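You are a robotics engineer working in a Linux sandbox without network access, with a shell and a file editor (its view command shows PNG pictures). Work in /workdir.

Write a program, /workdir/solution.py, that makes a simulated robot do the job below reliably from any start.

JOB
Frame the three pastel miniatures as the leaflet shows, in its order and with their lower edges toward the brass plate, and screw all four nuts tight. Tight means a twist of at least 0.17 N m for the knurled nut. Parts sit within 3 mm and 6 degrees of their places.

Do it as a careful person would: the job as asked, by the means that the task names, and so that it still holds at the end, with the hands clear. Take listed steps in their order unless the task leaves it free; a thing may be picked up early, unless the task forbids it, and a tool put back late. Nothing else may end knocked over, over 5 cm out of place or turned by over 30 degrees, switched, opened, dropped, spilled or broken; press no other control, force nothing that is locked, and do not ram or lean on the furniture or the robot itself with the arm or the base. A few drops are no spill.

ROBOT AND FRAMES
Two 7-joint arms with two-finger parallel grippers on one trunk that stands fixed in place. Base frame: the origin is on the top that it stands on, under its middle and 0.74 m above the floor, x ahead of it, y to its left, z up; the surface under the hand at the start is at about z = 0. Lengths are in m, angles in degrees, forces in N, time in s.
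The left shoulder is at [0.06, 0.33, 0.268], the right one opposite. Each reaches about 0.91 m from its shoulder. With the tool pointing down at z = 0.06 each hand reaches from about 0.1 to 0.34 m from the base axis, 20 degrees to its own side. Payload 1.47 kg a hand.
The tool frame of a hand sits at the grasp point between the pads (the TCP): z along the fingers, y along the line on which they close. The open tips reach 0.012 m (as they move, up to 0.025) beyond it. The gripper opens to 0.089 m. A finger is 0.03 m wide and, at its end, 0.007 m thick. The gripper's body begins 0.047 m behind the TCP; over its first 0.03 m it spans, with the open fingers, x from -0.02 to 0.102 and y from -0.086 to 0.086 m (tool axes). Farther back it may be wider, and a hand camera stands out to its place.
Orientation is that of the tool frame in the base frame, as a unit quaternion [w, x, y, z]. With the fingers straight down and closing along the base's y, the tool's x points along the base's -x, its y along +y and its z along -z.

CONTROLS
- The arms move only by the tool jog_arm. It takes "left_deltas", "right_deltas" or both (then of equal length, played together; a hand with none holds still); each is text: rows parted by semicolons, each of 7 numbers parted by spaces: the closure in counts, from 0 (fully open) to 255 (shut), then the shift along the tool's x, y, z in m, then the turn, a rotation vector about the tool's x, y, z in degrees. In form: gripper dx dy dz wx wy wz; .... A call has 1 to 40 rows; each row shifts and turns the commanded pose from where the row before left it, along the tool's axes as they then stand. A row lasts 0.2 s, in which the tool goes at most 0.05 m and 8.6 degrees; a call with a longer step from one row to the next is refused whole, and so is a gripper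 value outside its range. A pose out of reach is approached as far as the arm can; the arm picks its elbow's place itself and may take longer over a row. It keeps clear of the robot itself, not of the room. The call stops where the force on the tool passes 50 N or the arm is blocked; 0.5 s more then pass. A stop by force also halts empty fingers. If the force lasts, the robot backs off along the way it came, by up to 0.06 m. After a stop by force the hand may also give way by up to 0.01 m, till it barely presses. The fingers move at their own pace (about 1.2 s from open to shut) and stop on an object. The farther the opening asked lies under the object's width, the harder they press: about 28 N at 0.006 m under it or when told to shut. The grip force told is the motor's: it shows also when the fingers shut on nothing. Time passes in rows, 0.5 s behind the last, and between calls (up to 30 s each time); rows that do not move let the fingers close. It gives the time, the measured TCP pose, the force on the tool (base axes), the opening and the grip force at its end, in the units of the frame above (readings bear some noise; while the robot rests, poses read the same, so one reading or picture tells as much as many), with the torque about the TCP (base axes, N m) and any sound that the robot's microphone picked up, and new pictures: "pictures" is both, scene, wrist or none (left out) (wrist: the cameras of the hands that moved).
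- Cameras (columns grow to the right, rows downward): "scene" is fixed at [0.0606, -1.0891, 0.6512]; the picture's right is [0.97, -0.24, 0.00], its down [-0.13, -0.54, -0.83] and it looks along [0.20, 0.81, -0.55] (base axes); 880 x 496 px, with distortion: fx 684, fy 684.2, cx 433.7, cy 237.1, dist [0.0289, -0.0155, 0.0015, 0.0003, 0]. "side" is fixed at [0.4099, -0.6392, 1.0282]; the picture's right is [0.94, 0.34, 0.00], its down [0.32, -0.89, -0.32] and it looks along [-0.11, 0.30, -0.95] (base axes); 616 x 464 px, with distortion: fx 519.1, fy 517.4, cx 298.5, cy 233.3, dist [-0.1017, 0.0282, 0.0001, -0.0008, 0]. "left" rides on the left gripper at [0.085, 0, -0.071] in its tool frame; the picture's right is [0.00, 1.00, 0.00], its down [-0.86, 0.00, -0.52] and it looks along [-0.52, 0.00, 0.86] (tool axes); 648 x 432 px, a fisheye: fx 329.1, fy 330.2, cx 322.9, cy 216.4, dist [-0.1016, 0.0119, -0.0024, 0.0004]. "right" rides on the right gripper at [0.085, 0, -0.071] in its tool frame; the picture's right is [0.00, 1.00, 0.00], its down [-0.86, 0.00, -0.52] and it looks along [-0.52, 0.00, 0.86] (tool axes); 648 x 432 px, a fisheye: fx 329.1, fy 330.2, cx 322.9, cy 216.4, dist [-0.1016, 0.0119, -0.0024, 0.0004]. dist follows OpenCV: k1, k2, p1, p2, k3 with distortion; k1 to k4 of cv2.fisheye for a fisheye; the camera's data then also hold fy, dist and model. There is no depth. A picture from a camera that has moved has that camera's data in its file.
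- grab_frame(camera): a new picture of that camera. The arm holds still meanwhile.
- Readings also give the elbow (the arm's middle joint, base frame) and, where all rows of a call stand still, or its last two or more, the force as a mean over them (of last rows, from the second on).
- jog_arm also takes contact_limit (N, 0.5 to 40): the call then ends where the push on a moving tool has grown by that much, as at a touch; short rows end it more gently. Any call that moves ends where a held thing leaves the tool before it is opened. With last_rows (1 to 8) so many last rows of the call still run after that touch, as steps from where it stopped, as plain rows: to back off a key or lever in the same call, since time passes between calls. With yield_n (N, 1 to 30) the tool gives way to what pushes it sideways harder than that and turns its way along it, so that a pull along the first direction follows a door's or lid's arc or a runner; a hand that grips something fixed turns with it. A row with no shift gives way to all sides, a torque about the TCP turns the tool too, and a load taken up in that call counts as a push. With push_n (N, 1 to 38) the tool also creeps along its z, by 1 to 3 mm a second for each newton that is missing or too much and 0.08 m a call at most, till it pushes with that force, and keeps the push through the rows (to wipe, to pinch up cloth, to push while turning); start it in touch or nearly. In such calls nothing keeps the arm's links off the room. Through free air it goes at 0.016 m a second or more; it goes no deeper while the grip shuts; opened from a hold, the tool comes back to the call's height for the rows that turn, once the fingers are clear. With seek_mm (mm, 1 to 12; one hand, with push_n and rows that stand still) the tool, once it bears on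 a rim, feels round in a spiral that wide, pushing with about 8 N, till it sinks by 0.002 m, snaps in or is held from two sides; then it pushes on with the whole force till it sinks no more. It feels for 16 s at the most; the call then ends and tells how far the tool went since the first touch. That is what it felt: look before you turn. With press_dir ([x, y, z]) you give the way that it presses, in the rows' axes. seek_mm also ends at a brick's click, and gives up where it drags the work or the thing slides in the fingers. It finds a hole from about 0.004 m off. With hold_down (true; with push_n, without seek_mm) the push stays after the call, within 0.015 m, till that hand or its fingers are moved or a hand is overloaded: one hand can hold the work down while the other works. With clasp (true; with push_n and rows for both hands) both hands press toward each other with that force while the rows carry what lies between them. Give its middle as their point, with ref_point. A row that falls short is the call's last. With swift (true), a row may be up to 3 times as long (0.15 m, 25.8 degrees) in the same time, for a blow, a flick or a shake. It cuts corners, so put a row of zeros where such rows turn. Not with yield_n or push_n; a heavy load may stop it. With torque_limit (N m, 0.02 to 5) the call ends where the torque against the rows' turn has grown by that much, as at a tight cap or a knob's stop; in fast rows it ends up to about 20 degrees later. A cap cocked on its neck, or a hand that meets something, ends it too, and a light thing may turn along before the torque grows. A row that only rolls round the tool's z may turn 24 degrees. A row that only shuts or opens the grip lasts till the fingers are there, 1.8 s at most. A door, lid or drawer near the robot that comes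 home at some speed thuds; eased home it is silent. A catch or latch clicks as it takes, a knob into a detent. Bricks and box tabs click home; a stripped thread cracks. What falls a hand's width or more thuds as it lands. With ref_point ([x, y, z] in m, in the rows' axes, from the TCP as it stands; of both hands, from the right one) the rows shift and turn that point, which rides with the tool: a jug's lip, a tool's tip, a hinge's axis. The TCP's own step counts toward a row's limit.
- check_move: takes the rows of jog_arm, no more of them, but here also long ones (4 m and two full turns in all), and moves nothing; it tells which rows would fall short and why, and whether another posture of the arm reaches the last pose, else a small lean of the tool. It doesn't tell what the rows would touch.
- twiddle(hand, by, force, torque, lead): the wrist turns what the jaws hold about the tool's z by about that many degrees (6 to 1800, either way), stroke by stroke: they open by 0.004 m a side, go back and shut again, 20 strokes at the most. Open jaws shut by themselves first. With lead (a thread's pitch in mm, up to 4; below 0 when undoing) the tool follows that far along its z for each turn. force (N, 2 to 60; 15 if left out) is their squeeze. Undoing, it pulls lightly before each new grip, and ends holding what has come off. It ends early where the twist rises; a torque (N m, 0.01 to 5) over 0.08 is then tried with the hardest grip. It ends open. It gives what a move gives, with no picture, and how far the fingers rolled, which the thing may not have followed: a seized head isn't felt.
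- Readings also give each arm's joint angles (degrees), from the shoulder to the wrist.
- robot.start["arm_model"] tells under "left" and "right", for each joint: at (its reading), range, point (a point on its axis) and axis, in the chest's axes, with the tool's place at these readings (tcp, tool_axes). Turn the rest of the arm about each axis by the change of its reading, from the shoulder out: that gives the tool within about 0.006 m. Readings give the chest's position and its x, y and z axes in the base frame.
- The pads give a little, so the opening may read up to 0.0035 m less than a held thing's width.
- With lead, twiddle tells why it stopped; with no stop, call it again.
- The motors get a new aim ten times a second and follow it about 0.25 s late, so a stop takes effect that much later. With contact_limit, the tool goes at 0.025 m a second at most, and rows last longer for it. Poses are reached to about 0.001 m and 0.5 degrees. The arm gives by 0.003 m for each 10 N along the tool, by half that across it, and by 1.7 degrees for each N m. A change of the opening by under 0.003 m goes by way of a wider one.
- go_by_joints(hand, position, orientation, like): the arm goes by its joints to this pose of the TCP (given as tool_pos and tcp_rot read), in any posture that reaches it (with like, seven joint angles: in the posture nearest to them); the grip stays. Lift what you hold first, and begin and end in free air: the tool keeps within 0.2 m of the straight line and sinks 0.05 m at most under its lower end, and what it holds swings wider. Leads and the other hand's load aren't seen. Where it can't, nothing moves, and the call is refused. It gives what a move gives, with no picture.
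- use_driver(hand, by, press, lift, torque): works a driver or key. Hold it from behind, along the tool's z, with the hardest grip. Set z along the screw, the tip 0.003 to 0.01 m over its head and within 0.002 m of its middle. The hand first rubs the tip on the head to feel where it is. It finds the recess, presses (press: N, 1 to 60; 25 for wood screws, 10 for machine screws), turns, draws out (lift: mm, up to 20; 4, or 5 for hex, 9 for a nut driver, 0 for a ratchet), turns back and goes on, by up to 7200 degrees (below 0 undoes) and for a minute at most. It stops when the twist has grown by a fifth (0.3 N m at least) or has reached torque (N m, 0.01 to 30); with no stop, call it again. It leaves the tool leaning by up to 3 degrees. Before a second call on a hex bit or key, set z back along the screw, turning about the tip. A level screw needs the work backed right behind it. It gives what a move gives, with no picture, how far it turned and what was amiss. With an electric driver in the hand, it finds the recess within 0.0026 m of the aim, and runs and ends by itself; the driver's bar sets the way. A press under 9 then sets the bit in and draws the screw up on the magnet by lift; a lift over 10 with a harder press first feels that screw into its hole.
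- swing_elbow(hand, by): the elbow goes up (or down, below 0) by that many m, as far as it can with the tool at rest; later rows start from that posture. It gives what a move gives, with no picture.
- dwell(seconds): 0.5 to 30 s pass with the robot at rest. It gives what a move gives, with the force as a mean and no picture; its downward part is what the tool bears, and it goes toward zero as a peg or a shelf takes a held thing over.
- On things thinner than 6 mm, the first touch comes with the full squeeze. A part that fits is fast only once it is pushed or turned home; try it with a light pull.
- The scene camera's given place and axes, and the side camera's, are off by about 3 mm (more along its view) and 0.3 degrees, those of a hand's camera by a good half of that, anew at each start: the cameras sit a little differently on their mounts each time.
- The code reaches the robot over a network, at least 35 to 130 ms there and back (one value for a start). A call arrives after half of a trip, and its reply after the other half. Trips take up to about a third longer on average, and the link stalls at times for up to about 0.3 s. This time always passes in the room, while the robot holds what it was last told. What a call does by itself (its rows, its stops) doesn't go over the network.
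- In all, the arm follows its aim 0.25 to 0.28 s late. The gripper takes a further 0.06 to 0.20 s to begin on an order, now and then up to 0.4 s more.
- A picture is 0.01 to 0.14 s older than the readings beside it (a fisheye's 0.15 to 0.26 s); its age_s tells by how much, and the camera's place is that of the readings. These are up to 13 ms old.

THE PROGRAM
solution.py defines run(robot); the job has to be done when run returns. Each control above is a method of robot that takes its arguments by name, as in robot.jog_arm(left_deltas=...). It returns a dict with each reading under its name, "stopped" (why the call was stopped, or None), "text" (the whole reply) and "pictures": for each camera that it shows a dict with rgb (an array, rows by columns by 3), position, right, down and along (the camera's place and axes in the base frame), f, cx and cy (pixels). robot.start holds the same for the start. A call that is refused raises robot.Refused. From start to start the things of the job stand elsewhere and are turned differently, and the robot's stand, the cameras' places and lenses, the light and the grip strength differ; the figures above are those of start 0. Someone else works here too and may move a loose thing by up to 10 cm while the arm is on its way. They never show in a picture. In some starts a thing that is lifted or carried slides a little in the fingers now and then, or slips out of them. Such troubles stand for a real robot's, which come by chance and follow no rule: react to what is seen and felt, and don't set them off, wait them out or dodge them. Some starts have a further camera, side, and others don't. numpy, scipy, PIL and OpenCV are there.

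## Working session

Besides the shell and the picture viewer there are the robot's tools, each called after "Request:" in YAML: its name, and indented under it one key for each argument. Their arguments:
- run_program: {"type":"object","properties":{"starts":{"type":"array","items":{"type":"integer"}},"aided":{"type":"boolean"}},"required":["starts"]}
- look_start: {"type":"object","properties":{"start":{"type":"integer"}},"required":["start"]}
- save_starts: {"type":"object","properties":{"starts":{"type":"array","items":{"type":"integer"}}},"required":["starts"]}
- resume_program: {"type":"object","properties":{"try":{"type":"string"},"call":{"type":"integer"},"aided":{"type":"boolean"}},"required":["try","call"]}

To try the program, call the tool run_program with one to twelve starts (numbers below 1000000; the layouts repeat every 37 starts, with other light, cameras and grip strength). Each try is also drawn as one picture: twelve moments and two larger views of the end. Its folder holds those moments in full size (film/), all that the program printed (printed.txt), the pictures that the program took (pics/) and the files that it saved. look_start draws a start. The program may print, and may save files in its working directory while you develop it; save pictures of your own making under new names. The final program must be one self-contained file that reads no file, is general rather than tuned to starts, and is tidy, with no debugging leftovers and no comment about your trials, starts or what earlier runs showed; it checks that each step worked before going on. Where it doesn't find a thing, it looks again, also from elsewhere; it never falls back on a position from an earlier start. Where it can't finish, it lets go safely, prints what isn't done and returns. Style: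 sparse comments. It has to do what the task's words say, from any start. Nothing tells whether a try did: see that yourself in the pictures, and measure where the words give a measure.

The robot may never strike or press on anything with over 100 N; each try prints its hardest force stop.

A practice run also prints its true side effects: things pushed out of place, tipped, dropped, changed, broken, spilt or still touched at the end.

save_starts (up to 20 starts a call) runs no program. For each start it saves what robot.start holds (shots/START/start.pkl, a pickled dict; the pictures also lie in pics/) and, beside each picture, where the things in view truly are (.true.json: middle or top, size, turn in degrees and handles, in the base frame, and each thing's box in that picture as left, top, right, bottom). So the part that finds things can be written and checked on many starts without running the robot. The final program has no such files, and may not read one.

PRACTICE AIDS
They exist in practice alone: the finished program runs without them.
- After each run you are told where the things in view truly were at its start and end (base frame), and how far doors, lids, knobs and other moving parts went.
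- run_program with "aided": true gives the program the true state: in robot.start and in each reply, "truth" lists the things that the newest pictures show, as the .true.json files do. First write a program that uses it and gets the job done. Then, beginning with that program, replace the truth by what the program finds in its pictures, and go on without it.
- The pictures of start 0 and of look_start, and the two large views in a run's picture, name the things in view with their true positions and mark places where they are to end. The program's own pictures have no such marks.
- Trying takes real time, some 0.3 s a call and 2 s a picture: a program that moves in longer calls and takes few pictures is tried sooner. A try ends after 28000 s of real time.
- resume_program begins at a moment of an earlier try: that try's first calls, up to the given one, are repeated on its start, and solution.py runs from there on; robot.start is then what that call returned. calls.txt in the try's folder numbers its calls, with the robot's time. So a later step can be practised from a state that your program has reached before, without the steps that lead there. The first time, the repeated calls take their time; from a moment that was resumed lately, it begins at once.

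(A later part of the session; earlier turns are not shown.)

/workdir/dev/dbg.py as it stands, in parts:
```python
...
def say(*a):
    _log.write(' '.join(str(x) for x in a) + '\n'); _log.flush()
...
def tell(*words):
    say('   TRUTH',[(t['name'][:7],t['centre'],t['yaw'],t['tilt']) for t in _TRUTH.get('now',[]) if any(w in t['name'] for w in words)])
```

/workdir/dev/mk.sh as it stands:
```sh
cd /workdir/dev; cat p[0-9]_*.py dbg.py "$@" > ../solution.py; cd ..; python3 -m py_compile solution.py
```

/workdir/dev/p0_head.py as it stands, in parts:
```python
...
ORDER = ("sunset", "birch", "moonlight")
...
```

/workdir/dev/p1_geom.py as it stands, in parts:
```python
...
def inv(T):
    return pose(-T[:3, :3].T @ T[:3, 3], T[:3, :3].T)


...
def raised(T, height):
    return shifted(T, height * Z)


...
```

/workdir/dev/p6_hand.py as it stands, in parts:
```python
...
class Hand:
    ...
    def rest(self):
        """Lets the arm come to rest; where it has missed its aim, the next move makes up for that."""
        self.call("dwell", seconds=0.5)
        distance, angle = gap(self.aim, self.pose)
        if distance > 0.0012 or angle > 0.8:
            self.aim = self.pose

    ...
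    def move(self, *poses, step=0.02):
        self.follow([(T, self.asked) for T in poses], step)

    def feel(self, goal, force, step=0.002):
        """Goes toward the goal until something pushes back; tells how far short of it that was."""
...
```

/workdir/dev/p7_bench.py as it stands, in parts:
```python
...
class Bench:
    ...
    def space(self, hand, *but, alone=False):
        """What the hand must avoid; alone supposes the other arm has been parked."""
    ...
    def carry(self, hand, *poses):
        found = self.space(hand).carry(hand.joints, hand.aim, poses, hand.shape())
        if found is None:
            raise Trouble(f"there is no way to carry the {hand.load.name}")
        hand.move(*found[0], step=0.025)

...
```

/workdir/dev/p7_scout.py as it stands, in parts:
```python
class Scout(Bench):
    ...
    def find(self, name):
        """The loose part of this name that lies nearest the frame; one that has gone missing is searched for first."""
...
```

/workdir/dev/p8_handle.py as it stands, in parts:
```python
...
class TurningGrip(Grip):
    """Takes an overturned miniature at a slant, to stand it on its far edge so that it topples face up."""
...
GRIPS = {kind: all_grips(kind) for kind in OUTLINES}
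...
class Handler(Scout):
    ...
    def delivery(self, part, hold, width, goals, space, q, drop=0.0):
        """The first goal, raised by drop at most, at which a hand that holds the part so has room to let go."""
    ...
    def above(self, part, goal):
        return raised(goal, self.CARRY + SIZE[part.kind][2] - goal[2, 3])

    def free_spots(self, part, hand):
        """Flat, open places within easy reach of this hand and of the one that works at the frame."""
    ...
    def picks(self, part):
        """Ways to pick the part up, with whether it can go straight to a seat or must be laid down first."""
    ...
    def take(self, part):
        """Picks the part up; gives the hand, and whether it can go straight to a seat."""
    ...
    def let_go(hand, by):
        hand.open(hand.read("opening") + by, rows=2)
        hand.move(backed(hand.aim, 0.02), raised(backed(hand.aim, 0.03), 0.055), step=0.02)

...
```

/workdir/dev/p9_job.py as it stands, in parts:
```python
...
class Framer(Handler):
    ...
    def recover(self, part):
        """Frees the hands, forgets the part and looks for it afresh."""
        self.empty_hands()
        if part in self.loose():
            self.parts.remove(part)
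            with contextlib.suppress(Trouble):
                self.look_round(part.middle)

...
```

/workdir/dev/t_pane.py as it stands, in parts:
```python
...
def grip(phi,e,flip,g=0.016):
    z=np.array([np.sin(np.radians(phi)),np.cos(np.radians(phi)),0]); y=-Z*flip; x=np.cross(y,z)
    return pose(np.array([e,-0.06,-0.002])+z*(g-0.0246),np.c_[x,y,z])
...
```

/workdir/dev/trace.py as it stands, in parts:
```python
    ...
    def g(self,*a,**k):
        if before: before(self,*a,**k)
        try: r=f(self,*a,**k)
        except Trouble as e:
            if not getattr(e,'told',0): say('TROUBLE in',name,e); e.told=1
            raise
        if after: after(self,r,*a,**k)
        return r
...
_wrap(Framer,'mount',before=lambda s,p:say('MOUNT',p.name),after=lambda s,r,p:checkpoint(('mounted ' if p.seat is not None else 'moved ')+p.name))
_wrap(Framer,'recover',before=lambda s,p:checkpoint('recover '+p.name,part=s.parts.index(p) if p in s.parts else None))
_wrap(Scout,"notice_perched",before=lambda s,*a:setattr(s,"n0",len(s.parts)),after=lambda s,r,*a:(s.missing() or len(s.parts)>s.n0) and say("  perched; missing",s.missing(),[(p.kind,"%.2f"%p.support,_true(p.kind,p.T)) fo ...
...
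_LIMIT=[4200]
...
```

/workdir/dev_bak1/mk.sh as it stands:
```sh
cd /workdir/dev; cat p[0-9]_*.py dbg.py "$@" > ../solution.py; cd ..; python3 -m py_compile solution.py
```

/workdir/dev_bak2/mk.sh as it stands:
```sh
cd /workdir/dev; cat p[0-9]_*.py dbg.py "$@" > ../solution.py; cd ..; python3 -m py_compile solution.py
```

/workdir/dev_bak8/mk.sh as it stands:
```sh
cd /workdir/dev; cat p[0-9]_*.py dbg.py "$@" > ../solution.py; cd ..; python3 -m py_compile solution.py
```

```bash
cd /workdir && cat dev/p7_scout.py; cat dev/dbg.py
```

```text
class Scout(Bench):
    """Keeps the list of loose parts in step with the pictures."""
    SEARCHED = (-0.54, -0.44), (0.54, 0.15)
    OVERVIEW = (-0.33, -0.04), (-0.25, -0.26), (0, -0.2), (0.28, -0.26), (0.3, -0.01)

    def loose(self, name=None):
        return [p for p in self.parts if p.seat is None and p.T is not None and p.kind != "pane"
                and (name is None or p.may_be(name))]

    def ground(self, point, radius):
        """A grid at the height of the parts' tops: round a point, or over the whole bench."""
        low, high = np.array(self.SEARCHED)
        if point is not None:
            middle = apply(inv(self.board), point)[:2]
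            low, high = middle - radius, np.minimum([1, high[1]], middle + radius)
        points = sheet(self.board @ pose([*(low + high) / 2, 0.012]), *np.maximum(high - low, 0.1) / 2, CELL)
        points[..., 2] += np.interp(self.off_board(points).max(-1), [-0.02, 0.03], [BOARD_TOP, 0])
        return points

    @staticmethod
    def covers(kind, T, points, margin):
        local = apply(inv(level(T, 0)), points - (middle_of(kind, T) - T[:3, 3]))
        if kind == "nut":
            return np.hypot(local[..., 0], local[..., 1]) < SIZE[kind][0] / 2 + margin
        return (np.abs(local[..., :2]) < np.array(SIZE[kind][:2]) / 2 + margin).all(-1)

    def fit_part(self, kind, guesses, views, radii=(6, 3, 3)):
        """The best fit from these guesses, the likeliest also tried a little aside; a flat part stays flat."""
        def tried(T, radii=radii):
            doubt = [0.004, 0.004, 0, 0, 0, 4]
            if tilt_of(T) > 1 or T[2, 3] > BOARD_TOP + SIZE[kind][2] + 0.002:
                doubt = [0.002, 0.002, 0.002, 5, 5, 0] if kind == "nut" else [0.004, 0.004, 0.0015, 3, 4, 4]
            hiders = [p.box(-0.001) for p in self.seated() if p.kind == "miniature"] if kind != "miniature" else ()
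            return *fit(views, T, OUTLINES[kind], other_colour, doubt, radii, hiders), T

        if len(guesses) > 3:
            guesses = sorted(guesses, key=lambda T: -tried(T, radii[:1])[1])[:3]
        fits = sorted(map(tried, guesses), key=lambda found: -found[1])[:2]
        asides = {"miniature": [0.004 * X, 0.004 * Y], "nut": []}.get(kind, [0.006 * Y, 0.003 * X])
        for aside, sign, (_, support, T) in itertools.product(asides, (1, -1), list(fits)):
            if support > 0.3 and max(found[1] for found in fits) <= 0.85:
                fits.append(tried(T @ pose(sign * aside)))
        return max(fits, key=lambda found: found[1])[:2]

    def recognise(self, kind, T, views):
        """The name of the part whose outline lies at T, and T with that part's sides the right way round."""
        if kind in STANDING:
            return (kind, T) if is_bare_wood(views, kind, T, self.grey) else None
        if kind in ("miniature", OVERTURNED):
            if is_bare_wood(views, kind, T, self.grey):
                return OVERTURNED, T
            return name_picture(views, T, self.grey, self.pane.box())
        if kind == "edgewise bar":
            return ("bar", T) if is_brown(views, T, self.grey) else None
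        if kind == "bar":
            holes = [hollowness(views, T @ pose([0, y, 0])) for y in STUDS[:2, 1]]
            holes = [abs(hole) for hole in holes if hole is not None] or [0]
            brown = is_brown(views, T, self.grey)
            drilled = min(holes) > (0.12 if brown or len(holes) > 1 else 0.3) or (brown and max(holes) > 0.3)
            return (kind, T) if drilled else None
        top, bottom = (hollowness(views, end) for end in (T, flipped(kind, T)))
        if (top or 0) > max(0.27, bottom or 0) or (top is None and bottom is not None and bottom < 0.12):
            T = flipped(kind, T)
        return (kind, T) if is_golden(views, T, self.grey) else None

    def examine(self, kind, point, yaw, views, last=(), propped=False):
        """The part of this kind that lies at the point, if any: as things rest there, as last seen, or propped up."""
        def measured(kind, guesses):
            T, support = self.fit_part(kind, self.resting(kind, point, yaw) + list(guesses), views)
            if propped and 0.15 < support < 0.85:
                slopes = {"miniature": (14, 16), "nut": (30, 30)}.get(kind, (10, 28))
                loose = self.fit_part(kind, [flat @ pose(R=rot(X, a * slopes[0]) @ rot(Y, b * slopes[1]))
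                                             for a in (0, 1, -1) for b in (0, 1, -1)], views, (10, 6, 3, 3))
                return loose if loose[1] > support + 0.05 else (T, support)
            return T, support

        flat = pose(point, rot(Z, yaw))
        if propped and not {"bar": is_brown, "nut": is_golden}.get(kind, lambda *_: True)(views, flat, self.grey):
            return None
        T, support = measured(kind, last)
        if kind == "nut" and 0.3 < support < 0.75:
            lying = [T for turn in range(0, 180, 15) for T in self.resting(kind, point, turn, on_side=True)
                     if abs(tilt_of(T) - 90) < 1]
            other = self.fit_part(kind, lying or [T], views)
            if other[1] > support + 0.08:
                T, support = other
        if kind == "bar" and 0.2 < support < 0.8:
            other = measured("edgewise bar", ())
            if other[1] > max(support + 0.05, 0.65) and tilt_of(other[0]) < 30:
                kind, (T, support) = "edgewise bar", other
        named = support > 0.55 and self.recognise(kind, T, views)
        return Part(kind if "bar" in kind else kind_of(named[0]), *named, support) if named else None

    def sightings(self, views, ground, kinds, shown, propped=False):
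        image, clear = chart(views, ground)
        shown = shown & (clear > 1)
        if self.grey is None:
            self.grey = np.median(image[shown & (self.off_board(ground).max(-1) < 0)], 0)
        image -= self.grey
        edges = edges_by_heading(image, shown)
        for kind in kinds:
            spots = spot_nuts(edges, image, shown) if kind == "nut" else spot_boxes(kind, edges, image)
            for cell, yaw in spots + (spot_boxes("edgewise bar", edges, image) if propped and kind == "bar" else []):
                part = shown[cell] and self.examine(kind, ground[cell], yaw + heading(self.board[:3, 0]),
                                                    best_views(views, ground[cell]), propped=propped)
                if part and not any(p.name == part.name and part.is_near(p, 0.004) for p in self.seated()):
                    shown &= ~self.covers(part.kind, part.T, ground, 0.007)
                    yield part

    def revisit(self, part, views):
        """The part as the views show it in its known place, in a list that is empty if they don't."""
        seen = self.examine(part.kind, part.middle, heading(part.T[:3, 0]), best_views(views, part.middle), [part.T])
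        return [seen] if seen and seen.name == part.name else []

    def is_gone(self, part, views, others):
        """Whether the part's place is in plain view, with nothing lying on it, and empty."""
        corners = apply(part.T, rectangle(0, 0, *np.array(SIZE[part.kind][:2]) / 2 + 0.004)[:, 0])
        return (max(clarity(view, corners).min() for view in views) > 4 and not any(p.lies_on(part) for p in others)
                and not (part.kind == "nut" and is_golden(best_views(views, part.middle, 1), part.T, self.grey))
                and not self.revisit(part, views))

    def notice(self, views, point=None, radius=0.15, but=None):
        """Brings the list up to date from new pictures: everywhere, or round a point."""
        if not views:
            return
        ground = self.ground(point, radius)
        seen = list(self.sightings(views, ground, ("miniature", "nut", "bar"),
                                   ~self.covers("frame", self.frame, ground, 0.003)))
        for part in self.loose():
            same = [p for p in seen if p.name == part.name and (part.is_near(p, 0.015) or part.kind == "miniature")]
            seen = [p for p in seen if p not in same]
            if part is but:
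                continue
            if same:
                best = max(same + self.revisit(part, views), key=lambda p: p.support)
                part.kind, part.T = best.kind, best.T
            elif self.is_gone(part, views, self.loose() + seen):
                self.parts.remove(part)
        known = self.fixtures()[2:4] + self.part_boxes()
        self.parts += [p for p in seen if p.kind != "nut" or room_to_boxes(p.balls(), known) > -0.005]

    def visits_to(self, part):
        """How often a hand has already come for a loose part in this very place."""
        return sum(part in self.loose() and np.linalg.norm(part.middle - place) < 0.008 for place in self.visits)

    def missing(self):
        trusted = [p for p in self.parts if p.support > 0.8 or self.visits_to(p) < 3]
        return [name for name, count in NEEDED.items() if sum(p.may_be(name) for p in trusted) < count]

    def notice_perched(self, views, point=None):
        """Looks for the missing parts on top of other things, propped against them or standing on an edge."""
        ground, boxes = self.ground(point, 0.15), self.fixtures() + self.frame_boxes()[:1] + self.part_boxes()
        for name in self.missing() if views else ():
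            known, best = [p for p in self.parts if p.name == name], None
            free = np.all([np.linalg.norm((ground - p.middle)[..., :2], axis=-1) > 0.006
                           for p in self.parts if p.T is not None and kind_of(p.name) in (kind_of(name), "pane")], 0)
            levels = [(kind_of(name), z) for z in (0.028, 0.036, 0.044, 0.02, 0.052, 0.06)]
            levels += [(kind, SIZE[kind][2] + z) for kind in STANDING for z in (BOARD_TOP, 0, MAT_TOP) if name in ORDER]
            for kind, z in levels:
                for part in self.sightings(views, ground * [1, 1, 0] + z * Z, [kind], free, propped=True):
                    if (part.may_be(name) and part.support > (best.support if best else 0.65)
                            and not any(part.is_near(p, 0.012) for p in known)
                            and room_to_boxes(part.balls(), boxes) > -0.0045):
                        best = part
                if best and best.support > 0.82:
                    break
            self.parts += [best] if best else []

    def locate(self, part, fresh, earlier=()):
        """Measures a part anew; the fresh pictures must show it by themselves, in case it has just been moved."""
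        kind, before = part.kind, part.T
        T, support = self.fit_part(kind, [before], fresh, (10, 5, 3))
        first = Part(kind, part.name, T)
        for views in (fresh + list(earlier), fresh) if support > 0.55 else ():
            seen = self.examine(kind, first.middle, heading(T[:3, 0]), best_views(views, first.middle, 6), [T])
            if seen and (seen.kind, seen.name) == (kind, part.name) and seen.is_near(first, 0.003):
                part.T = seen.T @ pose(R=rot(Z, heading(seen.T[:3, :3].T @ before[:3, 0]) * (kind == "nut")))
                return
        raise Trouble(f"the {part.name} is not where it was seen")

    def look_round(self, point):
        """Pictures of a place from three sides."""
        point, views = np.r_[point[:2], 0.02], []
        for hand in self.by_reach(point):
            self.park(self.other(hand))
            outward = heading(point - hand.chain.shoulder)
            for side in (60, 180, -60):
                eyes = (point + rot(Z, outward + side + turn) @ [out, 0, up]
                        for out, up in ((0.085, 0.19), (0.06, 0.26)) for turn in (0, 30, -30))
                views += itertools.islice(filter(None, (self.look_from(hand, eye, point[None]) for eye in eyes)), 1)
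            if len(views) > 1:
                break
        self.notice(views, point, 0.2)
        self.notice_perched(views, point)
        return views

    def tour(self, hand, places, distance):
        places = [p for p in apply(self.board, [[x, y, 0] for x, y in places]) if self.by_reach(p)[0] is hand]
        if places:
            self.park(self.other(hand))
        return list(filter(None, (self.look_at(hand, place, distance) for place in places)))

    def search(self, closely):
        places = itertools.product((-0.36, -0.18, 0, 0.18, 0.36), (-0.32, -0.16, 0.02)) if closely else self.OVERVIEW
        places, distance = list(places), 0.2 if closely else 0.3
        views = [view for hand in self.hands for view in self.tour(hand, places, distance)]
        self.notice(views)
        if closely:
            self.notice_perched(views)

    def find(self, name):
        """The loose part of this name that lies nearest the frame; one that has gone missing is searched for first."""
        searches = [(self.look_round, apply(self.frame, x * X)) for x in (0.07, -0.07)]
        searches += [(self.search, False), (self.search, True), (self.look_round, self.stand[:3, 3])]
        outskirts = apply(self.board, [[x, y, 0] for x in (0.62, -0.62) for y in (-0.28, 0.02)])
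        searches += [(self.look_round, point) for point in outskirts if np.linalg.norm(point) > 0.3]
        for search, how in searches:
            if name in self.missing():
                search(how)
        if not self.loose(name):
            raise Trouble(f"no loose {name} is to be seen")
        return min(self.loose(name), key=lambda part: (self.visits_to(part) // 3, part.name != name,
                                                       room_to_boxes(part.balls(), self.frame_boxes())))

    def find_pane(self, views):
        """Measures the pane where it was last known; failing that, wherever its faint outline shows."""
        def measured(T):
            doubt = [0.01, 0.01, 0, 0, 0, 4]
            return fit(best_views(views, T[:3, 3], 4), T, pane_outline, other_colour, doubt, faint=0.04)

        T, support = measured(self.pane.T)
        if support < 0.45:
            ground = sheet(level(self.pane.T, self.stand[2, 3]), 0.28, 0.28, CELL)
            image, clear = chart(views, ground)
            spots = spot_boxes("pane", edges_by_heading(image * np.float32([4, 2, 2]), clear > 1), image)
            T, support = max((measured(pose(ground[cell], rot(Z, yaw + heading(self.pane.T[:3, 0]))))
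                              for cell, yaw in spots), key=lambda found: found[1], default=(T, 0))
        if support >= 0.45:
            self.pane.T = T
        return support >= 0.45

    def survey(self):
        self.find_frame()
        self.pane.T, views = self.stand, []
        for hand in self.other(self.main), self.main:
            views += self.calibrate(hand)
            self.measure_fixtures(views)
            self.pane.T = self.stand
            views += self.tour(hand, self.OVERVIEW, 0.28)
        self.notice(views)
        self.find_pane(views)
        if self.missing():
            self.search(closely=True)


# ================================================================ development harness (not in the final file)
import pickle as _pk, time as _time, sys as _sys, traceback as _tb, builtins as _b
np.set_printoptions(precision=4, suppress=True, linewidth=220)
_log = open('log.txt', 'w'); _LOG = []; _TRUTH = {}; _T0 = _time.time(); _BENCH = []
def say(*a):
    _log.write(' '.join(str(x) for x in a) + '\n'); _log.flush()
def print(*a):
    say('PRINT', *a); _b.print(*a)
def _where(n=4):
    return '<'.join(f.name for f in _tb.extract_stack()[::-1][2:2+n] if not f.name.startswith('_'))
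_N = [0]
class _Counted:
    def __init__(s, robot): s.r, s.Refused, s.start = robot, robot.Refused, dict(robot.start)
    def __getattr__(s, n):
        def f(**kw):
            r = getattr(s.r, n)(**kw); _N[0] += 1; return r
        return f
def checkpoint(tag, **extra):
    b = _BENCH[0]
    st = dict(bench={k: v for k, v in vars(b).items() if k not in ('robot', 'left', 'right', 'hands')}, n=_N[0], extra=extra, readings={k:v for k,v in b.left.readings.items() if k not in ('pictures','text')}, arm_model=b.robot.start['arm_model'],
              hands=[{k: v for k, v in vars(h).items() if k not in ('robot', 'readings', 'chain', 'load', 'waits')} for h in b.hands],
              loads=[b.parts.index(h.load) if h.load else None for h in b.hands])
    st['bench']['parts'] = [vars(p) for p in b.parts]; st['bench'].pop('pane')
    for d in st['hands']: g = d['grip']; d['grip'] = g and (type(g).__name__, vars(g))
    _pk.dump(st, open('state_%d.pkl' % _N[0], 'wb')); say('CHECKPOINT', _N[0], tag)
def restore(robot, cls, path):
    st = _pk.load(open('/workdir/runs/' + path, 'rb')); robot.start = dict(robot.start); robot.start['arm_model'] = st['arm_model']
    b = cls(robot); _N[0] = st['n']; vars(b).update(st['bench']); b.parts = []
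    for d in st['bench']['parts']:
        b.parts.append(Part(d['kind'], d['name'])); vars(b.parts[-1]).update(d)
    for h, d, l in zip(b.hands, st['hands'], st['loads']):
        vars(h).update(d); h.load = None if l is None else b.parts[l]
        if h.grip: g = object.__new__(globals()[h.grip[0]]); vars(g).update(h.grip[1]); h.grip = g
    b.pane = [p for p in b.parts if p.kind == 'pane'][0]
    return b, st['extra']
_call0 = Hand.call
def _call(self, control, **kw):
    try:
        r = _call0(self, control, **kw)
    except Trouble as e:
        say('   !!', self.side[0], control, str(e)[:200], _where(), 'o', self.read('opening'), self.pose[:3, 3], 't%.1f' % self.readings['time'], (self.readings.get('stopped') or '')[:100], kw.get(self.side + '_deltas', '').count(';') + 1); raise
    if control == 'check_move': say('   ', self.side[0], 'CHECK', r['text'][:200])
    elif control != 'dwell':
        extra = {k: v for k, v in r.items() if not k.startswith(('left_', 'right_', 'chest', 'text', 'time', 'truth', 'pictures', 'stopped', 'left joints', 'right joints'))}
        st = r['stopped'] or ''
        say('   ', self.side[0], control[:3], '#%d %.0fs' % (_N[0], r['time']), self.pose[:3, 3], 'o%.4f' % self.read('opening'), 'F', self.read('ft_force'),
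            np.round(np.degrees(self.joints)).astype(int) if control[:2] == 'go' else '', 'TOUCH' if 'changed by as much' in st else st[:150], extra or '', _where())
    return r
Hand.call = _call
_look0 = Hand.look
def _look(self):
    got = {}
    robot = self.robot
    class Tap:
        Refused = robot.Refused
        def __getattr__(s, n): return getattr(robot, n)
        def grab_frame(s, **kw):
            got['r'] = robot.grab_frame(**kw); return got['r']
    self.robot = Tap()
    try: v = _look0(self)
    finally: self.robot = robot
    p = dict(got['r']['pictures'][self.side]); p['rgb'] = cv2.imencode('.png', np.ascontiguousarray(p['rgb']))[1]
    tr = got['r'].get('truth'); tr = tr.get('things') if isinstance(tr, dict) else tr
    if tr: _TRUTH['now'] = tr
    b = _BENCH[0] if _BENCH else None
    v.n = len(_LOG)
    rec = dict(n=len(_LOG), tag=_where(6), side=self.side, T=self.pose, mount=self.mount, opening=self.read('opening'), pic=p, truth=tr, time=self.readings['time'],
               load=self.load and self.load.name, hold=self.hold, frame=b and b.frame, grey=b and b.grey, board=b and b.board,
               parts=b and [(q.kind, q.name, q.T, q.seat is not None) for q in b.parts],
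               robot=b and np.vstack([MAST, b.other(self).balls(True), self.balls()[:26]]))
    _LOG.append(rec['n'])
    with open('log.pkl', 'ab') as f: _pk.dump(rec, f)
    say('    view', rec['n'], self.side[0], rec['tag'])
    return v
Hand.look = _look
_init0 = Bench.__init__
def _init(self, robot):
    _init0(self, _Counted(robot)); _BENCH[:] = [self]
Bench.__init__ = _init
def err(A,B):
    D=inv(B)@A; return np.r_[D[:3,3]*1000,np.degrees(rotvec(D[:3,:3]))].round(2)
def tell(*words):
    say('   TRUTH',[(t['name'][:7],t['centre'],t['yaw'],t['tilt']) for t in _TRUTH.get('now',[]) if any(w in t['name'] for w in words)])
```

```bash
cd /workdir && cat dev/p9_job.py
```

```text
# ---------------------------------------------------------------- the pane

class EdgeGrip:
    """Holds the pane by its near edge, one finger under it, skewed so that the wrist keeps clear of the robot.

    The lower finger's deeper side crosses that edge at x, with its tip in by depth."""
    WIDE, SHUT = 0.056, SIZE["pane"][2]

    def __init__(self, skew, side, x, depth):
        self.side, self.x, self.depth = side, x, depth
        ahead = rot(Z, -skew) @ Y
        self.R = from_axes(np.cross(-side * Z, ahead), -side * Z, ahead)
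        self.T = self.tool(np.eye(4), 0, self.SHUT, depth)

    @classmethod
    def planned(cls, skew, shift):
        side, slant = np.sign(skew), np.radians(skew)
        return cls(skew, side, shift - side * 0.015 / np.cos(slant), 0.021 + 0.015 * abs(np.tan(slant)))

    def as_held(self, hold):
        tool = inv(hold)
        tip = apply(tool, [-0.015, 0, reach(self.SHUT)])
        depth = (tip[1] + SIZE["pane"][1] / 2) / tool[1, 2]
        return EdgeGrip(90 - heading(tool[:3, 2]), self.side, tip[0] - depth * tool[0, 2], depth)

    def tool(self, pane, dip, opening, depth):
        edge = pose([self.x, -SIZE["pane"][1] / 2, -self.SHUT], rot(np.cross(Z, self.R[:, 2]), dip) @ self.R)
        return pane @ edge @ pose([0.015, -self.side * opening / 2, depth - reach(opening)])

    def path(self, pane, hinge, keys):
        """Tool poses and openings through keys of the pane's tilt, the fingers' dip, opening and depth."""
        keys = np.array(keys, float)
        steps = [np.linspace(a, b, 2 + int(np.max(np.abs(b - a) / [1.5, 2, 0.004, 0.002])))[1:]
                 for a, b in zip(keys, keys[1:])]
        return [(self.tool(tipped(pane, hinge, tilt), dip, opening, depth), opening)
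                for tilt, dip, opening, depth in np.vstack([keys[:1], *steps])]

    def lift(self, pane):
        return self.path(pane, 0.035, [(0, 26, self.WIDE, self.depth), (5, 17, self.WIDE, self.depth),
                                       (15, 0, self.WIDE, self.depth), (15, 0, 0.012, self.depth)])

    def taking(self, pane):
        outside, lift = self.tool(pane, 26, self.WIDE, -0.012), self.lift(pane)
        return [raised(outside, 0.04), outside, lift[0][0], lift[-1][0], raised(lift[-1][0], 0.08)]

    def putting(self, seat):
        down = self.lowering(seat)
        return [over_studs(seat, 0.06) @ self.T, down[0][0], down[-1][0], backed(down[-1][0], 0.04)]

    def sweep(self, pane, seat):
        """The room that the hand needs low down: at the rests and, with some to spare, at the frame."""
        down = self.lowering(seat)[::2] + [(self.putting(seat)[-1], self.WIDE)]
        return np.vstack([placed(T, hand_balls(self.WIDE)) for T in self.taking(pane)[1:3]]
                         + [placed(T, hand_balls(opening)) + [0, 0, 0, 0.003] for T, opening in down])

    def lowering(self, seat):
        return self.path(seat, 0.058, [(TILT, 0, self.SHUT, self.depth), (TILT, 6, 0.016, self.depth),
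                                       (TILT - 0.5, 14, 0.036, self.depth - 0.004), (8, 20, 0.052, 0.016),
                                       (0, 27, 0.052, 0.009)])


TILT = 12
PANE_SEAT = pose([0, 0, SIZE["bar"][2] + SIZE["pane"][2]])


def tipped(pane, hinge, tilt):
    """The pane with its near edge raised about a line on its underside."""
    return pane @ turned_about([0, hinge, -SIZE["pane"][2]], X, -tilt)


def over_studs(seat, height):
    """The tipped pane with its far holes straight over their studs."""
    T, hole = tipped(seat, 0.058, TILT), [0, STUDS[1, 1], -SIZE["pane"][2] / 2]
    return shifted(T, (apply(seat, hole) - apply(T, hole)) * [1, 1, 0] + height * Z)


class Framer(Handler):
    pane_home = None

    def in_the_way(self, balls):
        return [p for p in self.loose() if room_to_boxes(balls, [p.box()]) < 0.004]

    def pane_way(self, hand, grip, T):
        """The poses on which the hand can carry the pane, which lies at T, to the studs, and a mark for their room."""
        space, wide = self.space(hand, self.pane, *self.loose(), alone=True), hand_balls(grip.WIDE)
        take, put = grip.taking(T), grip.putting(self.frame @ PANE_SEAT)
        first = space.posture(take, wide) if min(space.tool_room(at, wide) for at in take[1:3]) > 0.002 else None
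        found = first is not None and space.carry(space.follow(first, take)[-1], take[-1], put,
                                                  loaded_shape("pane", grip.SHUT, inv(grip.T)))
        if not found:
            return None, 0
        path, last = found
        links = np.vstack([hand.chain.balls(q)[1] for q in space.follow(last, put)])
        crowding = max(0, 0.04 - room_to_balls(links, self.other(hand).chain.hub))
        return path, (min(space.ease(first, take), space.ease(last, put), 0.025) - 0.3 * crowding - 0.0005 * len(path)
                      - 0.012 * len(self.in_the_way(grip.sweep(T, self.frame @ PANE_SEAT))))

    def pane_plans(self):
        """Hand, grip, the pane as it faces them and the way, the roomiest first; the nearer hand had better watch."""
        plans = []
        for shift in (0, 0.012, -0.012, 0.025, -0.025, 0.006, -0.006, 0.018, -0.018):
            for hand, turn, skew in itertools.product(self.hands, (0, 180), (10, 20, 28, 35, -10, -20, -28, -35)):
                grip, T = EdgeGrip.planned(skew, shift), self.pane.T @ pose(R=rot(Z, turn))
                path, mark = self.pane_way(hand, grip, T)
                mark -= abs(skew) / 9000 + abs(shift) / 20 + 0.003 * (hand is self.main)
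                plans += [(mark, hand, grip, T, path)] if path else []
            plans.sort(key=lambda plan: -plan[0])
            while plans and plans[0][0] > 0.008:
                yield plans.pop(0)[1:]
        yield from (plan[1:] for plan in plans)

    def reach_for_pane(self):
        """Brings a hand before the pane, for a grip that the robot can keep all the way, if possible with ease."""
        seat = self.frame @ PANE_SEAT
        for spare in (0.006, 0):
            for hand, grip, T, path in self.pane_plans():
                self.kept_free, take = grip.sweep(T, seat), grip.taking(T)
                if self.in_the_way(self.kept_free):
                    raise Trouble("a loose part has to be moved out of the hand's way")
                self.park(self.other(hand))
                hand.open(grip.WIDE)
                put = grip.putting(seat @ pose([0, -spare, -spare / 2]))
                if self.go(hand, *take) and hand.reaches(take[1:] + path + put[1:3]):
                    return hand, grip, T
        raise Trouble("no hand can take the pane to the frame")

    def measure_pane(self):
        pane, views = self.pane, []
        for point in apply(pane.T, [[0, 0, 0], [0.08, 0, 0], [-0.08, 0, 0]]):
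            hand = self.by_reach(point)[0]
            self.park(self.other(hand))
            views += filter(None, [self.look_at(hand, point, 0.2)])
        self.notice(views, pane.middle, 0.22)
        if not self.find_pane(views) and not self.find_pane(self.look_round(pane.middle)):
            raise Trouble("the pane is not to be seen")

    def slide_pane(self, to):
        """Pushes the pane along its rests till its middle lies this far from theirs."""
        x, now, _ = apply(inv(self.stand), self.pane.middle)
        side = np.sign(now - to)
        for hand, yaw in itertools.product(self.by_reach(self.pane.middle), (0, 180)) if abs(now - to) > 0.008 else ():
            start, end = (self.stand @ pose([x, y + 0.068 * side, reach(self.SHUT) - 0.009], downward(yaw))
                          for y in (now + 0.012 * side, to))
            roomy = self.space(hand, alone=True).tool_room(start, hand_balls(self.SHUT)) > 0.002
            if roomy and self.push(hand, start, end):
                self.pane.T = shifted(self.pane.T, (to - now) * self.stand[:3, 1])
                return self.measure_pane()

    def take_pane(self):
        pane = self.pane
        self.look_round(apply(self.frame, -0.11 * Y))
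        self.measure_pane()
        self.slide_pane(0)
        hand, grip, self.pane_home = self.reach_for_pane()
        _, outside, under, _, top = grip.taking(self.pane_home)
        hand.move(raised(outside, -0.003))
        if hand.feel(raised(under, -0.003), 4) > 0.002:
            raise Trouble("the finger met something on its way under the pane")
        hand.follow(grip.lift(self.pane_home))
        hand.open(0, rows=3)
        if not hand.holds:
            raise Trouble("the fingers did not close on the pane")
        hand.load, hand.hold, hand.grip, pane.T = pane, inv(grip.T) @ pose([0, 0.008, 0]), grip, None
        hand.move(top, step=0.012)
        return hand

    def fit_pane(self, views, guess):
        """Finds the pane by those of its edges that show against plain ground; also how much of its far edge shows."""
        frame = np.vstack([rectangle(0, 0, 0.1312, 0.0612, z)[:, 0] for z in (-0.015, 0)]
                          + [rectangle(0, 0, 0.129, 0.059, SIZE["bar"][2])[:, 0]])
        rim = [point + np.array([[0.008], [-0.008]]) * along + np.array([[[0.003]], [[-0.003]]]) * out
               for point, along, out in BOARD_EDGES]
        solids = [apply(self.frame, frame)] + [apply(self.board, patch.reshape(-1, 3)) for patch in rim]
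        views, best = [view.without(solids) for view in views], (guess, 0.0, 0.0)
        for off in sorted(itertools.product((0, 1, -1), (0, 1, -1, 2, -2), (0, 1, -1)), key=np.linalg.norm):
            start = guess @ pose([0.006 * off[0], 0.006 * off[1], 0], rot(Z, 3 * off[2]))
            T, support = fit(views, start, pane_outline, veiled_inside, [0.01, 0.01, 0.002, 1.5, 1, 5], (12, 6, 3),
                             faint=0.04)
            far = fit(views, T, far_edge_outline, veiled_inside, np.zeros(6), (3,), faint=0.04)[1]
            best = max(best, (T, support, far), key=lambda found: found[1] + found[2] - 25 * gap(found[0], guess)[0])
            if min(best[1:]) > 0.7:
                break
        return best

    def watch_pane(self, hand):
        """The other hand measures the held pane and the frame in the same pictures, from over each far corner.

        Tells whether it finds the pane where it was thought to be."""
        T, watcher, views = hand.pose @ hand.hold, self.other(hand), []
        for side in sorted((1, -1), key=lambda side: np.linalg.norm(apply(T, side * X) - watcher.aim[:3, 3])):
            corner = apply(T, [[0.13 * side, 0.06, 0], [0.13 * side, 0.02, 0], [0.09 * side, 0.06, 0]])
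            tries = (self.look_from(watcher, apply(self.frame, [x * side, 0.015, 0.18]), corner)
                     for x in (0.085, 0.04, 0, -0.04))
            views += itertools.islice(filter(None, tries), 1)
        self.check_frame(views)
        T, support, far = self.fit_pane(views, T)
        if support < 0.45:
            return False
        # A far edge that does not show lies over the frame, so the pane is nearer than it was thought to be.
        before, hand.hold = hand.hold, inv(hand.pose) @ T @ pose([0, -0.006 * (far < 0.25), 0])
        return gap(before, hand.hold)[0] < 0.003

    def hook_pane(self, hand, seat):
        """Lets the far holes down on their studs; tells whether both went on."""
        hand.rest()
        hand.move(over_studs(seat, 0.015) @ inv(hand.hold))
        free = hand.strain()
        for _ in range(4):
            short = hand.feel(over_studs(seat, 0.001) @ inv(hand.hold), 4)
            push = hand.strain() - free
            if push[2] > 2.5 or abs(push[3:] @ seat[:3, 1]) > 0.22:
                return False
            if short < 0.001:
                return True
        return False

    def lay_pane(self, hand):
        pane, grip = hand.load, hand.grip
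        self.carry(hand, *grip.putting(self.frame @ PANE_SEAT))
        hand.move(over_studs(self.frame @ PANE_SEAT, 0.028) @ inv(hand.hold), step=0.015)
        self.watch_pane(hand)
        for aside in (0 * X, 0 * X, -X, X, -Y, Y, -2 * X, 2 * X, -2 * Y, 2 * Y):
            for height in (0.017, 0.021, 0.025):
                hand.move(over_studs(self.frame @ PANE_SEAT, height) @ inv(hand.hold), step=0.015)
                if self.watch_pane(hand):
                    break
            self.try_park(self.other(hand))
            seat = self.frame @ PANE_SEAT @ pose(0.001 * aside)
            if self.hook_pane(hand, seat):
                break
        else:
            raise Trouble("the pane does not go onto the studs")
        hand.load, pane.T = None, seat
        hand.follow(grip.as_held(hand.hold).lowering(seat))
        self.withdraw(hand)

    def mount_pane(self):
        if not self.covers("frame", self.frame, self.pane.middle, 0):
            self.lay_pane(self.take_pane())
        self.park(self.other(self.main))
        if abs(self.touch(self.main, PANE_SEAT[:3, 3], 5)) > 0.0025:
            raise Trouble("the pane does not lie on the bars")
        self.pane.seat = PANE_SEAT

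    def put_pane_back(self, hand):
        grip = hand.grip.as_held(hand.hold)
        _, outside, _, lifted, top = grip.taking(self.pane_home)
        self.carry(hand, top, lifted)
        hand.move(lifted, step=0.012)
        hand.load, self.pane.T = None, self.pane_home
        hand.follow(grip.lift(self.pane_home)[::-1] + [(raised(outside, -0.003), grip.WIDE)])

    def withdraw(self, hand):
        """Backs the empty hand out from between the parts, and up."""
        hand.rest()
        if hand.holds:
            hand.open(hand.read("opening") + 0.012, rows=2)
        if hand.pose[2, 3] < 0.1:
            with contextlib.suppress(Trouble):
                hand.move(backed(hand.aim, 0.024), step=0.01)
            hand.move(raised(hand.aim, 0.045), step=0.015)

    def empty_hands(self):
        for hand in self.hands:
            with contextlib.suppress(Trouble):
                if hand.load is self.pane:
                    hand.move(raised(hand.aim, max(0.001, 0.1 - hand.aim[2, 3])), step=0.012)
                    self.try_park(self.other(hand))
                    self.put_pane_back(hand)
                elif hand.load:
                    hand.move(self.above(hand.load, hand.aim @ hand.hold) @ inv(hand.hold), step=0.012)
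                    self.lay_down(hand)
            with contextlib.suppress(Trouble):
                if hand.load:
                    hand.feel(raised(hand.aim, -0.12), 3)
            with contextlib.suppress(Trouble):
                if hand.load:
                    self.let_go(hand, 0.012)
                self.withdraw(hand)

    def mount(self, part):
        if part is self.pane:
            return self.mount_pane()
        if part.kind == "nut":
            self.look_over_frame()
        for seat in self.seats(part) if part.kind == "nut" and tilt_of(part.T) < 15 else ():
            if part.seat is None and np.linalg.norm((part.middle - seat[:3, 3])[:2]) < 0.003:
                self.start_nut(part, inv(self.frame) @ seat)
        if part.seat is not None:
            return self.retighten(part)
        if self.pane.seat is None and self.covers("pane", self.pane.T, part.middle, 0.03) and not any(self.picks(part)):
            self.slide_pane(-0.025 * np.sign(apply(inv(self.stand), part.middle)[1]))
        hand, direct = self.take(part)
        if not direct or part.name != self.undone()[0]:
            self.lay_down(hand)
            self.recover(part)
        elif part.kind == "nut":
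            self.screw_on(hand)
        else:
            self.insert(hand)

    def recover(self, part):
        """Frees the hands, forgets the part and looks for it afresh."""
        self.empty_hands()
        if part in self.loose():
            self.parts.remove(part)
            with contextlib.suppress(Trouble):
                self.look_round(part.middle)

    def undone(self):
        """The names of the parts that are not yet in place, in the leaflet's order."""
        done = collections.Counter(p.name for p in self.seated() if p.kind != "nut" or p.tight)
        return [name for name, count in NEEDED.items() for _ in range(count - done[name])]

    def next_part(self, name):
        """The part that is due, or one that first has to make room for it."""
        if name == "pane":
            return next(iter(self.in_the_way(self.kept_free)), self.pane)
        part = next((p for p in self.seated() if p.kind == "nut" and not p.tight), None) or self.find(name)
        if part.seat is not None or any(self.picks(part)):
            self.kept_free = MAST
            return part
        self.kept_free = part.balls() + [0, 0, 0, 0.04]
        return next((p for p in self.in_the_way(self.kept_free) if p is not part and any(self.picks(p))), part)

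    def assemble(self):
        tries, searches = collections.Counter(), collections.Counter()
        while self.undone():
            name, left, part = self.undone()[0], len(self.undone()), None
            tries[left] += 1
            if tries[left] > 24 or searches[left] > 1:
                raise Trouble(f"the {name} could not be put in")
            try:
                part = self.next_part(name)
                self.visits.append(part.middle)
                self.mount(part)
            except Trouble as trouble:
                print(f"Setback: {trouble}.")
                searches[left] += part is None
                self.recover(part)


def run(robot):
    framer = Framer(robot)
    try:
        framer.survey()
        framer.assemble()
    except Exception as trouble:
        print(f"Stopped: {trouble}. Not done: {', '.join(framer.undone())}.")
        framer.empty_hands()
    for hand in framer.hands if framer.board is not None else ():
        framer.try_park(hand)
```

```bash
cd /workdir && cat > dev/stands.py <<'EOF'

import os as _os, zlib as _zlib
_rng = np.random.default_rng(_zlib.crc32(_os.getcwd().encode())); _TODO = dict(zip(ORDER[:2], _rng.permutation([0.054, 0.076])))
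def stand_up(b, part, width):
    ways = itertools.product((60, 55, 50), (0, 0.12, 0.24), (90, 270, 0, 180))
    G0 = GRIPS['miniature']
    GRIPS['miniature'] = [g for g in (TurningGrip(90, yaw, pitch, -slide) for pitch, slide, yaw in ways) if abs(g.width - width) < 1e-6]
    try:
        if not any(b.picks(part)): return say('NO STAND')
        h, _ = b.take(part)
    finally: GRIPS['miniature'] = G0
    spots = [T @ h.grip.lean for T in b.free_spots(part, h)]
    goal = b.delivery(part, h.hold, h.grip.width, spots, b.space(h), h.joints, b.DROP)
    b.carry(h, b.above(part, goal) @ inv(h.hold), goal @ inv(h.hold))
    T = goal @ inv(h.hold)
    h.move(raised(T, 0.012), step=0.025); h.feel(raised(T, -0.012), 2); h.rest()
    b.let_go(h, 0.012)
    b.recover(part); tell('mini'); say('STOOD', width)
_np1 = Framer.next_part
def _flipnext(self, name):
    if name not in ORDER[:2]: raise RuntimeError('DEV END')
    if name in _TODO:
        width = _TODO.pop(name); part = self.find(name); say('STAND', name, width)
        try: stand_up(self, part, width)
        except Exception: say('STAND FAILED', _tb.format_exc()[-200:]); self.recover(part)
    return _np1(self, name)
Framer.next_part = _flipnext
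_LIMIT[0] = 1200
EOF
sed -i "s/checkpoint('recover '+p.name,/checkpoint('recover '+(p.name if p else 'none'),/" dev/trace.py && sh dev/mk.sh trace.py stands.py
```

```text
(no output)
```

Request:
run_program:
  starts: [51,52,53,54,55,56]
  aided: true

```text
start 51: the program ran to its end; ended at 455 s after 277 calls; force stops 0; side effects: none; picture: runs/050_start51/film.png
truly, at the start (base frame, m): sunset miniature middle [0.224, -0.019, 0.016], turned 86.0 degrees; birch miniature middle [0.253, -0.289, 0.016], turned 103.0 degrees; moonlight miniature middle [0.201, -0.384, 0.012], turned -12.0 degrees; spacer bar middle [0.37, -0.443, 0.017], turned -26.0 degrees; spacer bar middle [0.511, -0.518, 0.017], turned 106.0 degrees; acrylic pane middle [0.373, 0.075, 0.04], turned 0.0 degrees; knurled nut middle [0.274, -0.171, 0.018], turned -122.0 degrees; knurled nut middle [0.303, -0.392, 0.018], turned -122.0 degrees; knurled nut middle [0.202, -0.467, 0.008], turned -147.0 degrees; knurled nut middle [0.48, -0.402, 0.018], turned 148.0 degrees; leaflet middle [0.643, -0.195, 0.133], turned -89.0 degrees; frame back middle [0.428, -0.2, 0.03], turned -90.0 degrees; framing work board middle [0.373, -0.2, 0.019], turned -90.0 degrees
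truly, at the end (base frame, m): sunset miniature middle [0.432, -0.129, 0.028], turned -90.0 degrees; birch miniature middle [0.431, -0.199, 0.028], turned -90.0 degrees; moonlight miniature middle [0.2, -0.384, 0.012], turned -12.0 degrees; spacer bar middle [0.37, -0.443, 0.017], turned -27.0 degrees; spacer bar middle [0.511, -0.518, 0.017], turned 106.0 degrees; acrylic pane middle [0.373, 0.075, 0.04], turned 0.0 degrees; knurled nut middle [0.274, -0.171, 0.018], turned -122.0 degrees; knurled nut middle [0.303, -0.392, 0.018], turned -122.0 degrees; knurled nut middle [0.202, -0.467, 0.008], turned -147.0 degrees; knurled nut middle [0.48, -0.402, 0.018], turned 147.0 degrees
Stopped: DEV END. Not done: moonlight, bar, bar, pane, nut, nut, nut, nut.

start 52: the program ran to its end; ended at 638 s after 427 calls; force stops 0; side effects: none; picture: runs/050_start52/film.png
truly, at the start (base frame, m): sunset miniature middle [0.358, -0.615, 0.016], turned 30.0 degrees; birch miniature middle [0.191, -0.186, 0.011], turned -40.0 degrees; moonlight miniature middle [0.184, -0.471, 0.011], turned 39.0 degrees; spacer bar middle [0.422, -0.472, 0.017], turned 6.0 degrees; spacer bar middle [0.475, -0.598, 0.017], turned 167.0 degrees; acrylic pane middle [0.373, 0.025, 0.04], turned 0.0 degrees; knurled nut middle [0.312, -0.243, 0.018], turned 61.0 degrees; knurled nut middle [0.321, -0.463, 0.018], turned 28.0 degrees; knurled nut middle [0.215, -0.27, 0.013], turned 45.0 degrees; knurled nut middle [0.294, -0.291, 0.018], turned -42.0 degrees; frame back middle [0.428, -0.25, 0.03], turned -90.0 degrees; framing work board middle [0.373, -0.25, 0.019], turned -90.0 degrees; leaflet middle [0.642, -0.249, 0.133], turned -92.0 degrees
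truly, at the end (base frame, m): sunset miniature middle [0.433, -0.178, 0.028], turned -90.0 degrees; birch miniature middle [0.403, -0.088, 0.016], turned 92.0 degrees; moonlight miniature middle [0.184, -0.471, 0.011], turned 39.0 degrees; spacer bar middle [0.422, -0.472, 0.017], turned 6.0 degrees; spacer bar middle [0.475, -0.598, 0.017], turned 167.0 degrees; acrylic pane middle [0.373, 0.025, 0.04], turned 0.0 degrees; knurled nut middle [0.312, -0.243, 0.018], turned 61.0 degrees; knurled nut middle [0.321, -0.463, 0.018], turned 28.0 degrees; knurled nut middle [0.215, -0.27, 0.013], turned 44.0 degrees; knurled nut middle [0.294, -0.291, 0.018], turned -42.0 degrees
Setback: the overturned miniature is not where it was seen.
Setback: the overturned miniature is not where it was seen.
Setback: the overturned miniature is not where it was seen.
Setback: the overturned miniature is not where it was seen.
Setback: the overturned miniature is not where it was seen.
Setback: the overturned miniature is not where it was seen.
Setback: the overturned miniature is not where it was seen.
Setback: the overturned miniature is not where it was seen.
Stopped: DEV CAP. Not done: birch, moonlight, bar, bar, pane, nut, nut, nut, nut.

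start 53: the program ran to its end; ended at 738 s after 518 calls; force stops 0; side effects: none; picture: runs/050_start53/film.png
truly, at the start (base frame, m): sunset miniature middle [0.21, -0.604, 0.013], turned -173.0 degrees; birch miniature middle [0.277, -0.356, 0.016], turned -180.0 degrees; moonlight miniature middle [0.206, -0.445, 0.012], turned 90.0 degrees; spacer bar middle [0.374, -0.502, 0.017], turned 107.0 degrees; spacer bar middle [0.273, -0.491, 0.017], turned -5.0 degrees; acrylic pane middle [0.373, 0.025, 0.04], turned 0.0 degrees; knurled nut middle [0.309, -0.284, 0.018], turned 108.0 degrees; knurled nut middle [0.511, -0.566, 0.018], turned 80.0 degrees; knurled nut middle [0.171, -0.275, 0.008], turned -93.0 degrees; knurled nut middle [0.424, -0.599, 0.018], turned 90.0 degrees; frame back middle [0.428, -0.25, 0.03], turned -90.0 degrees; framing work board middle [0.373, -0.25, 0.019], turned -90.0 degrees; leaflet middle [0.647, -0.27, 0.133], turned -89.0 degrees
truly, at the end (base frame, m): sunset miniature middle [0.323, -0.671, 0.027], turned -136.0 degrees; birch miniature middle [0.277, -0.356, 0.016], turned -180.0 degrees; moonlight miniature middle [0.206, -0.445, 0.012], turned 90.0 degrees; spacer bar middle [0.374, -0.502, 0.017], turned 107.0 degrees; spacer bar middle [0.273, -0.491, 0.017], turned -5.0 degrees; acrylic pane middle [0.373, 0.025, 0.04], turned 0.0 degrees; knurled nut middle [0.309, -0.284, 0.018], turned 108.0 degrees; knurled nut middle [0.511, -0.566, 0.018], turned 80.0 degrees; knurled nut middle [0.171, -0.275, 0.008], turned -93.0 degrees; knurled nut middle [0.424, -0.599, 0.018], turned 90.0 degrees
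Setback: the edgewise miniature is not where it was seen.
Setback: the edgewise miniature is not where it was seen.
Setback: the edgewise miniature is not where it was seen.
Setback: the edgewise miniature is not where it was seen.
Setback: the edgewise miniature is not where it was seen.
Setback: the edgewise miniature is not where it was seen.
Setback: the edgewise miniature is not where it was seen.
Setback: the edgewise miniature is not where it was seen.
Stopped: DEV CAP. Not done: sunset, birch, moonlight, bar, bar, pane, nut, nut, nut, nut.

start 54: the program ran to its end; ended at 479 s after 301 calls; force stops 0; side effects: none; picture: runs/050_start54/film.png
truly, at the start (base frame, m): sunset miniature middle [0.174, -0.511, 0.006], turned -6.0 degrees; birch miniature middle [0.2, -0.074, 0.011], turned -2.0 degrees; moonlight miniature middle [0.264, -0.281, 0.016], turned -89.0 degrees; spacer bar middle [0.392, -0.419, 0.017], turned 150.0 degrees; spacer bar middle [0.435, -0.529, 0.017], turned -91.0 degrees; acrylic pane middle [0.373, 0.075, 0.04], turned 0.0 degrees; knurled nut middle [0.201, -0.192, 0.008], turned -118.0 degrees; knurled nut middle [0.26, -0.373, 0.018], turned 62.0 degrees; knurled nut middle [0.213, -0.425, 0.012], turned 79.0 degrees; knurled nut middle [0.168, -0.421, 0.008], turned -68.0 degrees; leaflet middle [0.649, -0.177, 0.133], turned -91.0 degrees; frame back middle [0.428, -0.2, 0.03], turned -90.0 degrees; framing work board middle [0.373, -0.2, 0.019], turned -90.0 degrees
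truly, at the end (base frame, m): sunset miniature middle [0.433, -0.128, 0.028], turned -90.0 degrees; birch miniature middle [0.432, -0.2, 0.028], turned -90.0 degrees; moonlight miniature middle [0.264, -0.281, 0.016], turned -89.0 degrees; spacer bar middle [0.392, -0.419, 0.017], turned 150.0 degrees; spacer bar middle [0.435, -0.529, 0.017], turned -91.0 degrees; acrylic pane middle [0.373, 0.075, 0.04], turned 0.0 degrees; knurled nut middle [0.201, -0.192, 0.008], turned -118.0 degrees; knurled nut middle [0.26, -0.373, 0.018], turned 62.0 degrees; knurled nut middle [0.213, -0.425, 0.012], turned 79.0 degrees; knurled nut middle [0.168, -0.421, 0.008], turned -68.0 degrees
Stopped: DEV END. Not done: moonlight, bar, bar, pane, nut, nut, nut, nut.

start 55: the program ran to its end; ended at 269 s after 186 calls; force stops 0; side effects: none; picture: runs/050_start55/film.png
truly, at the start (base frame, m): sunset miniature middle [0.28, -0.383, 0.016], turned 8.0 degrees; birch miniature middle [0.297, -0.102, 0.016], turned 126.0 degrees; moonlight miniature middle [0.199, -0.158, 0.011], turned -176.0 degrees; spacer bar middle [0.411, -0.517, 0.017], turned -177.0 degrees; spacer bar middle [0.356, -0.607, 0.017], turned 82.0 degrees; acrylic pane middle [0.373, 0.025, 0.04], turned 0.0 degrees; knurled nut middle [0.197, -0.386, 0.008], turned 112.0 degrees; knurled nut middle [0.433, -0.425, 0.018], turned -33.0 degrees; knurled nut middle [0.489, -0.559, 0.018], turned -169.0 degrees; knurled nut middle [0.211, -0.504, 0.012], turned 112.0 degrees; frame back middle [0.428, -0.25, 0.03], turned -90.0 degrees; leaflet middle [0.644, -0.243, 0.133], turned -92.0 degrees; framing work board middle [0.373, -0.25, 0.019], turned -90.0 degrees
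truly, at the end (base frame, m): sunset miniature middle [0.432, -0.177, 0.028], turned -90.0 degrees; birch miniature middle [0.432, -0.249, 0.028], turned -90.0 degrees; moonlight miniature middle [0.199, -0.158, 0.011], turned -177.0 degrees; spacer bar middle [0.411, -0.517, 0.017], turned -177.0 degrees; spacer bar middle [0.356, -0.607, 0.017], turned 82.0 degrees; acrylic pane middle [0.373, 0.025, 0.04], turned 0.0 degrees; knurled nut middle [0.197, -0.386, 0.008], turned 112.0 degrees; knurled nut middle [0.433, -0.425, 0.018], turned -33.0 degrees; knurled nut middle [0.489, -0.559, 0.018], turned -169.0 degrees; knurled nut middle [0.211, -0.505, 0.012], turned 113.0 degrees
Setback: the sunset cannot reach its seat.
Stopped: DEV END. Not done: moonlight, bar, bar, pane, nut, nut, nut, nut.

start 56: the program ran to its end; ended at 603 s after 374 calls; force stops 0; side effects: none; picture: runs/050_start56/film.png
truly, at the start (base frame, m): sunset miniature middle [0.335, -0.127, 0.016], turned -66.0 degrees; birch miniature middle [0.191, 0.154, 0.011], turned -107.0 degrees; moonlight miniature middle [0.288, 0.15, 0.016], turned -90.0 degrees; spacer bar middle [0.418, -0.032, 0.017], turned 87.0 degrees; spacer bar middle [0.27, -0.003, 0.017], turned 77.0 degrees; acrylic pane middle [0.373, 0.425, 0.04], turned 0.0 degrees; knurled nut middle [0.209, -0.085, 0.008], turned 166.0 degrees; knurled nut middle [0.19, -0.134, 0.008], turned 145.0 degrees; knurled nut middle [0.511, -0.098, 0.018], turned 134.0 degrees; knurled nut middle [0.417, -0.099, 0.018], turned 72.0 degrees; frame back middle [0.428, 0.15, 0.03], turned -90.0 degrees; framing work board middle [0.373, 0.15, 0.019], turned -90.0 degrees; leaflet middle [0.644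, 0.111, 0.133], turned -90.0 degrees
truly, at the end (base frame, m): sunset miniature middle [0.431, 0.222, 0.028], turned -90.0 degrees; birch miniature middle [0.432, 0.15, 0.028], turned -89.0 degrees; moonlight miniature middle [0.288, 0.15, 0.016], turned -90.0 degrees; spacer bar middle [0.418, -0.032, 0.017], turned 87.0 degrees; spacer bar middle [0.27, -0.003, 0.017], turned 77.0 degrees; acrylic pane middle [0.373, 0.425, 0.04], turned 0.0 degrees; knurled nut middle [0.209, -0.085, 0.008], turned 166.0 degrees; knurled nut middle [0.19, -0.134, 0.008], turned 145.0 degrees; knurled nut middle [0.511, -0.098, 0.018], turned 134.0 degrees; knurled nut middle [0.417, -0.099, 0.018], turned 72.0 degrees
Setback: the right hand fell short.
Stopped: DEV END. Not done: moonlight, bar, bar, pane, nut, nut, nut, nut.
```

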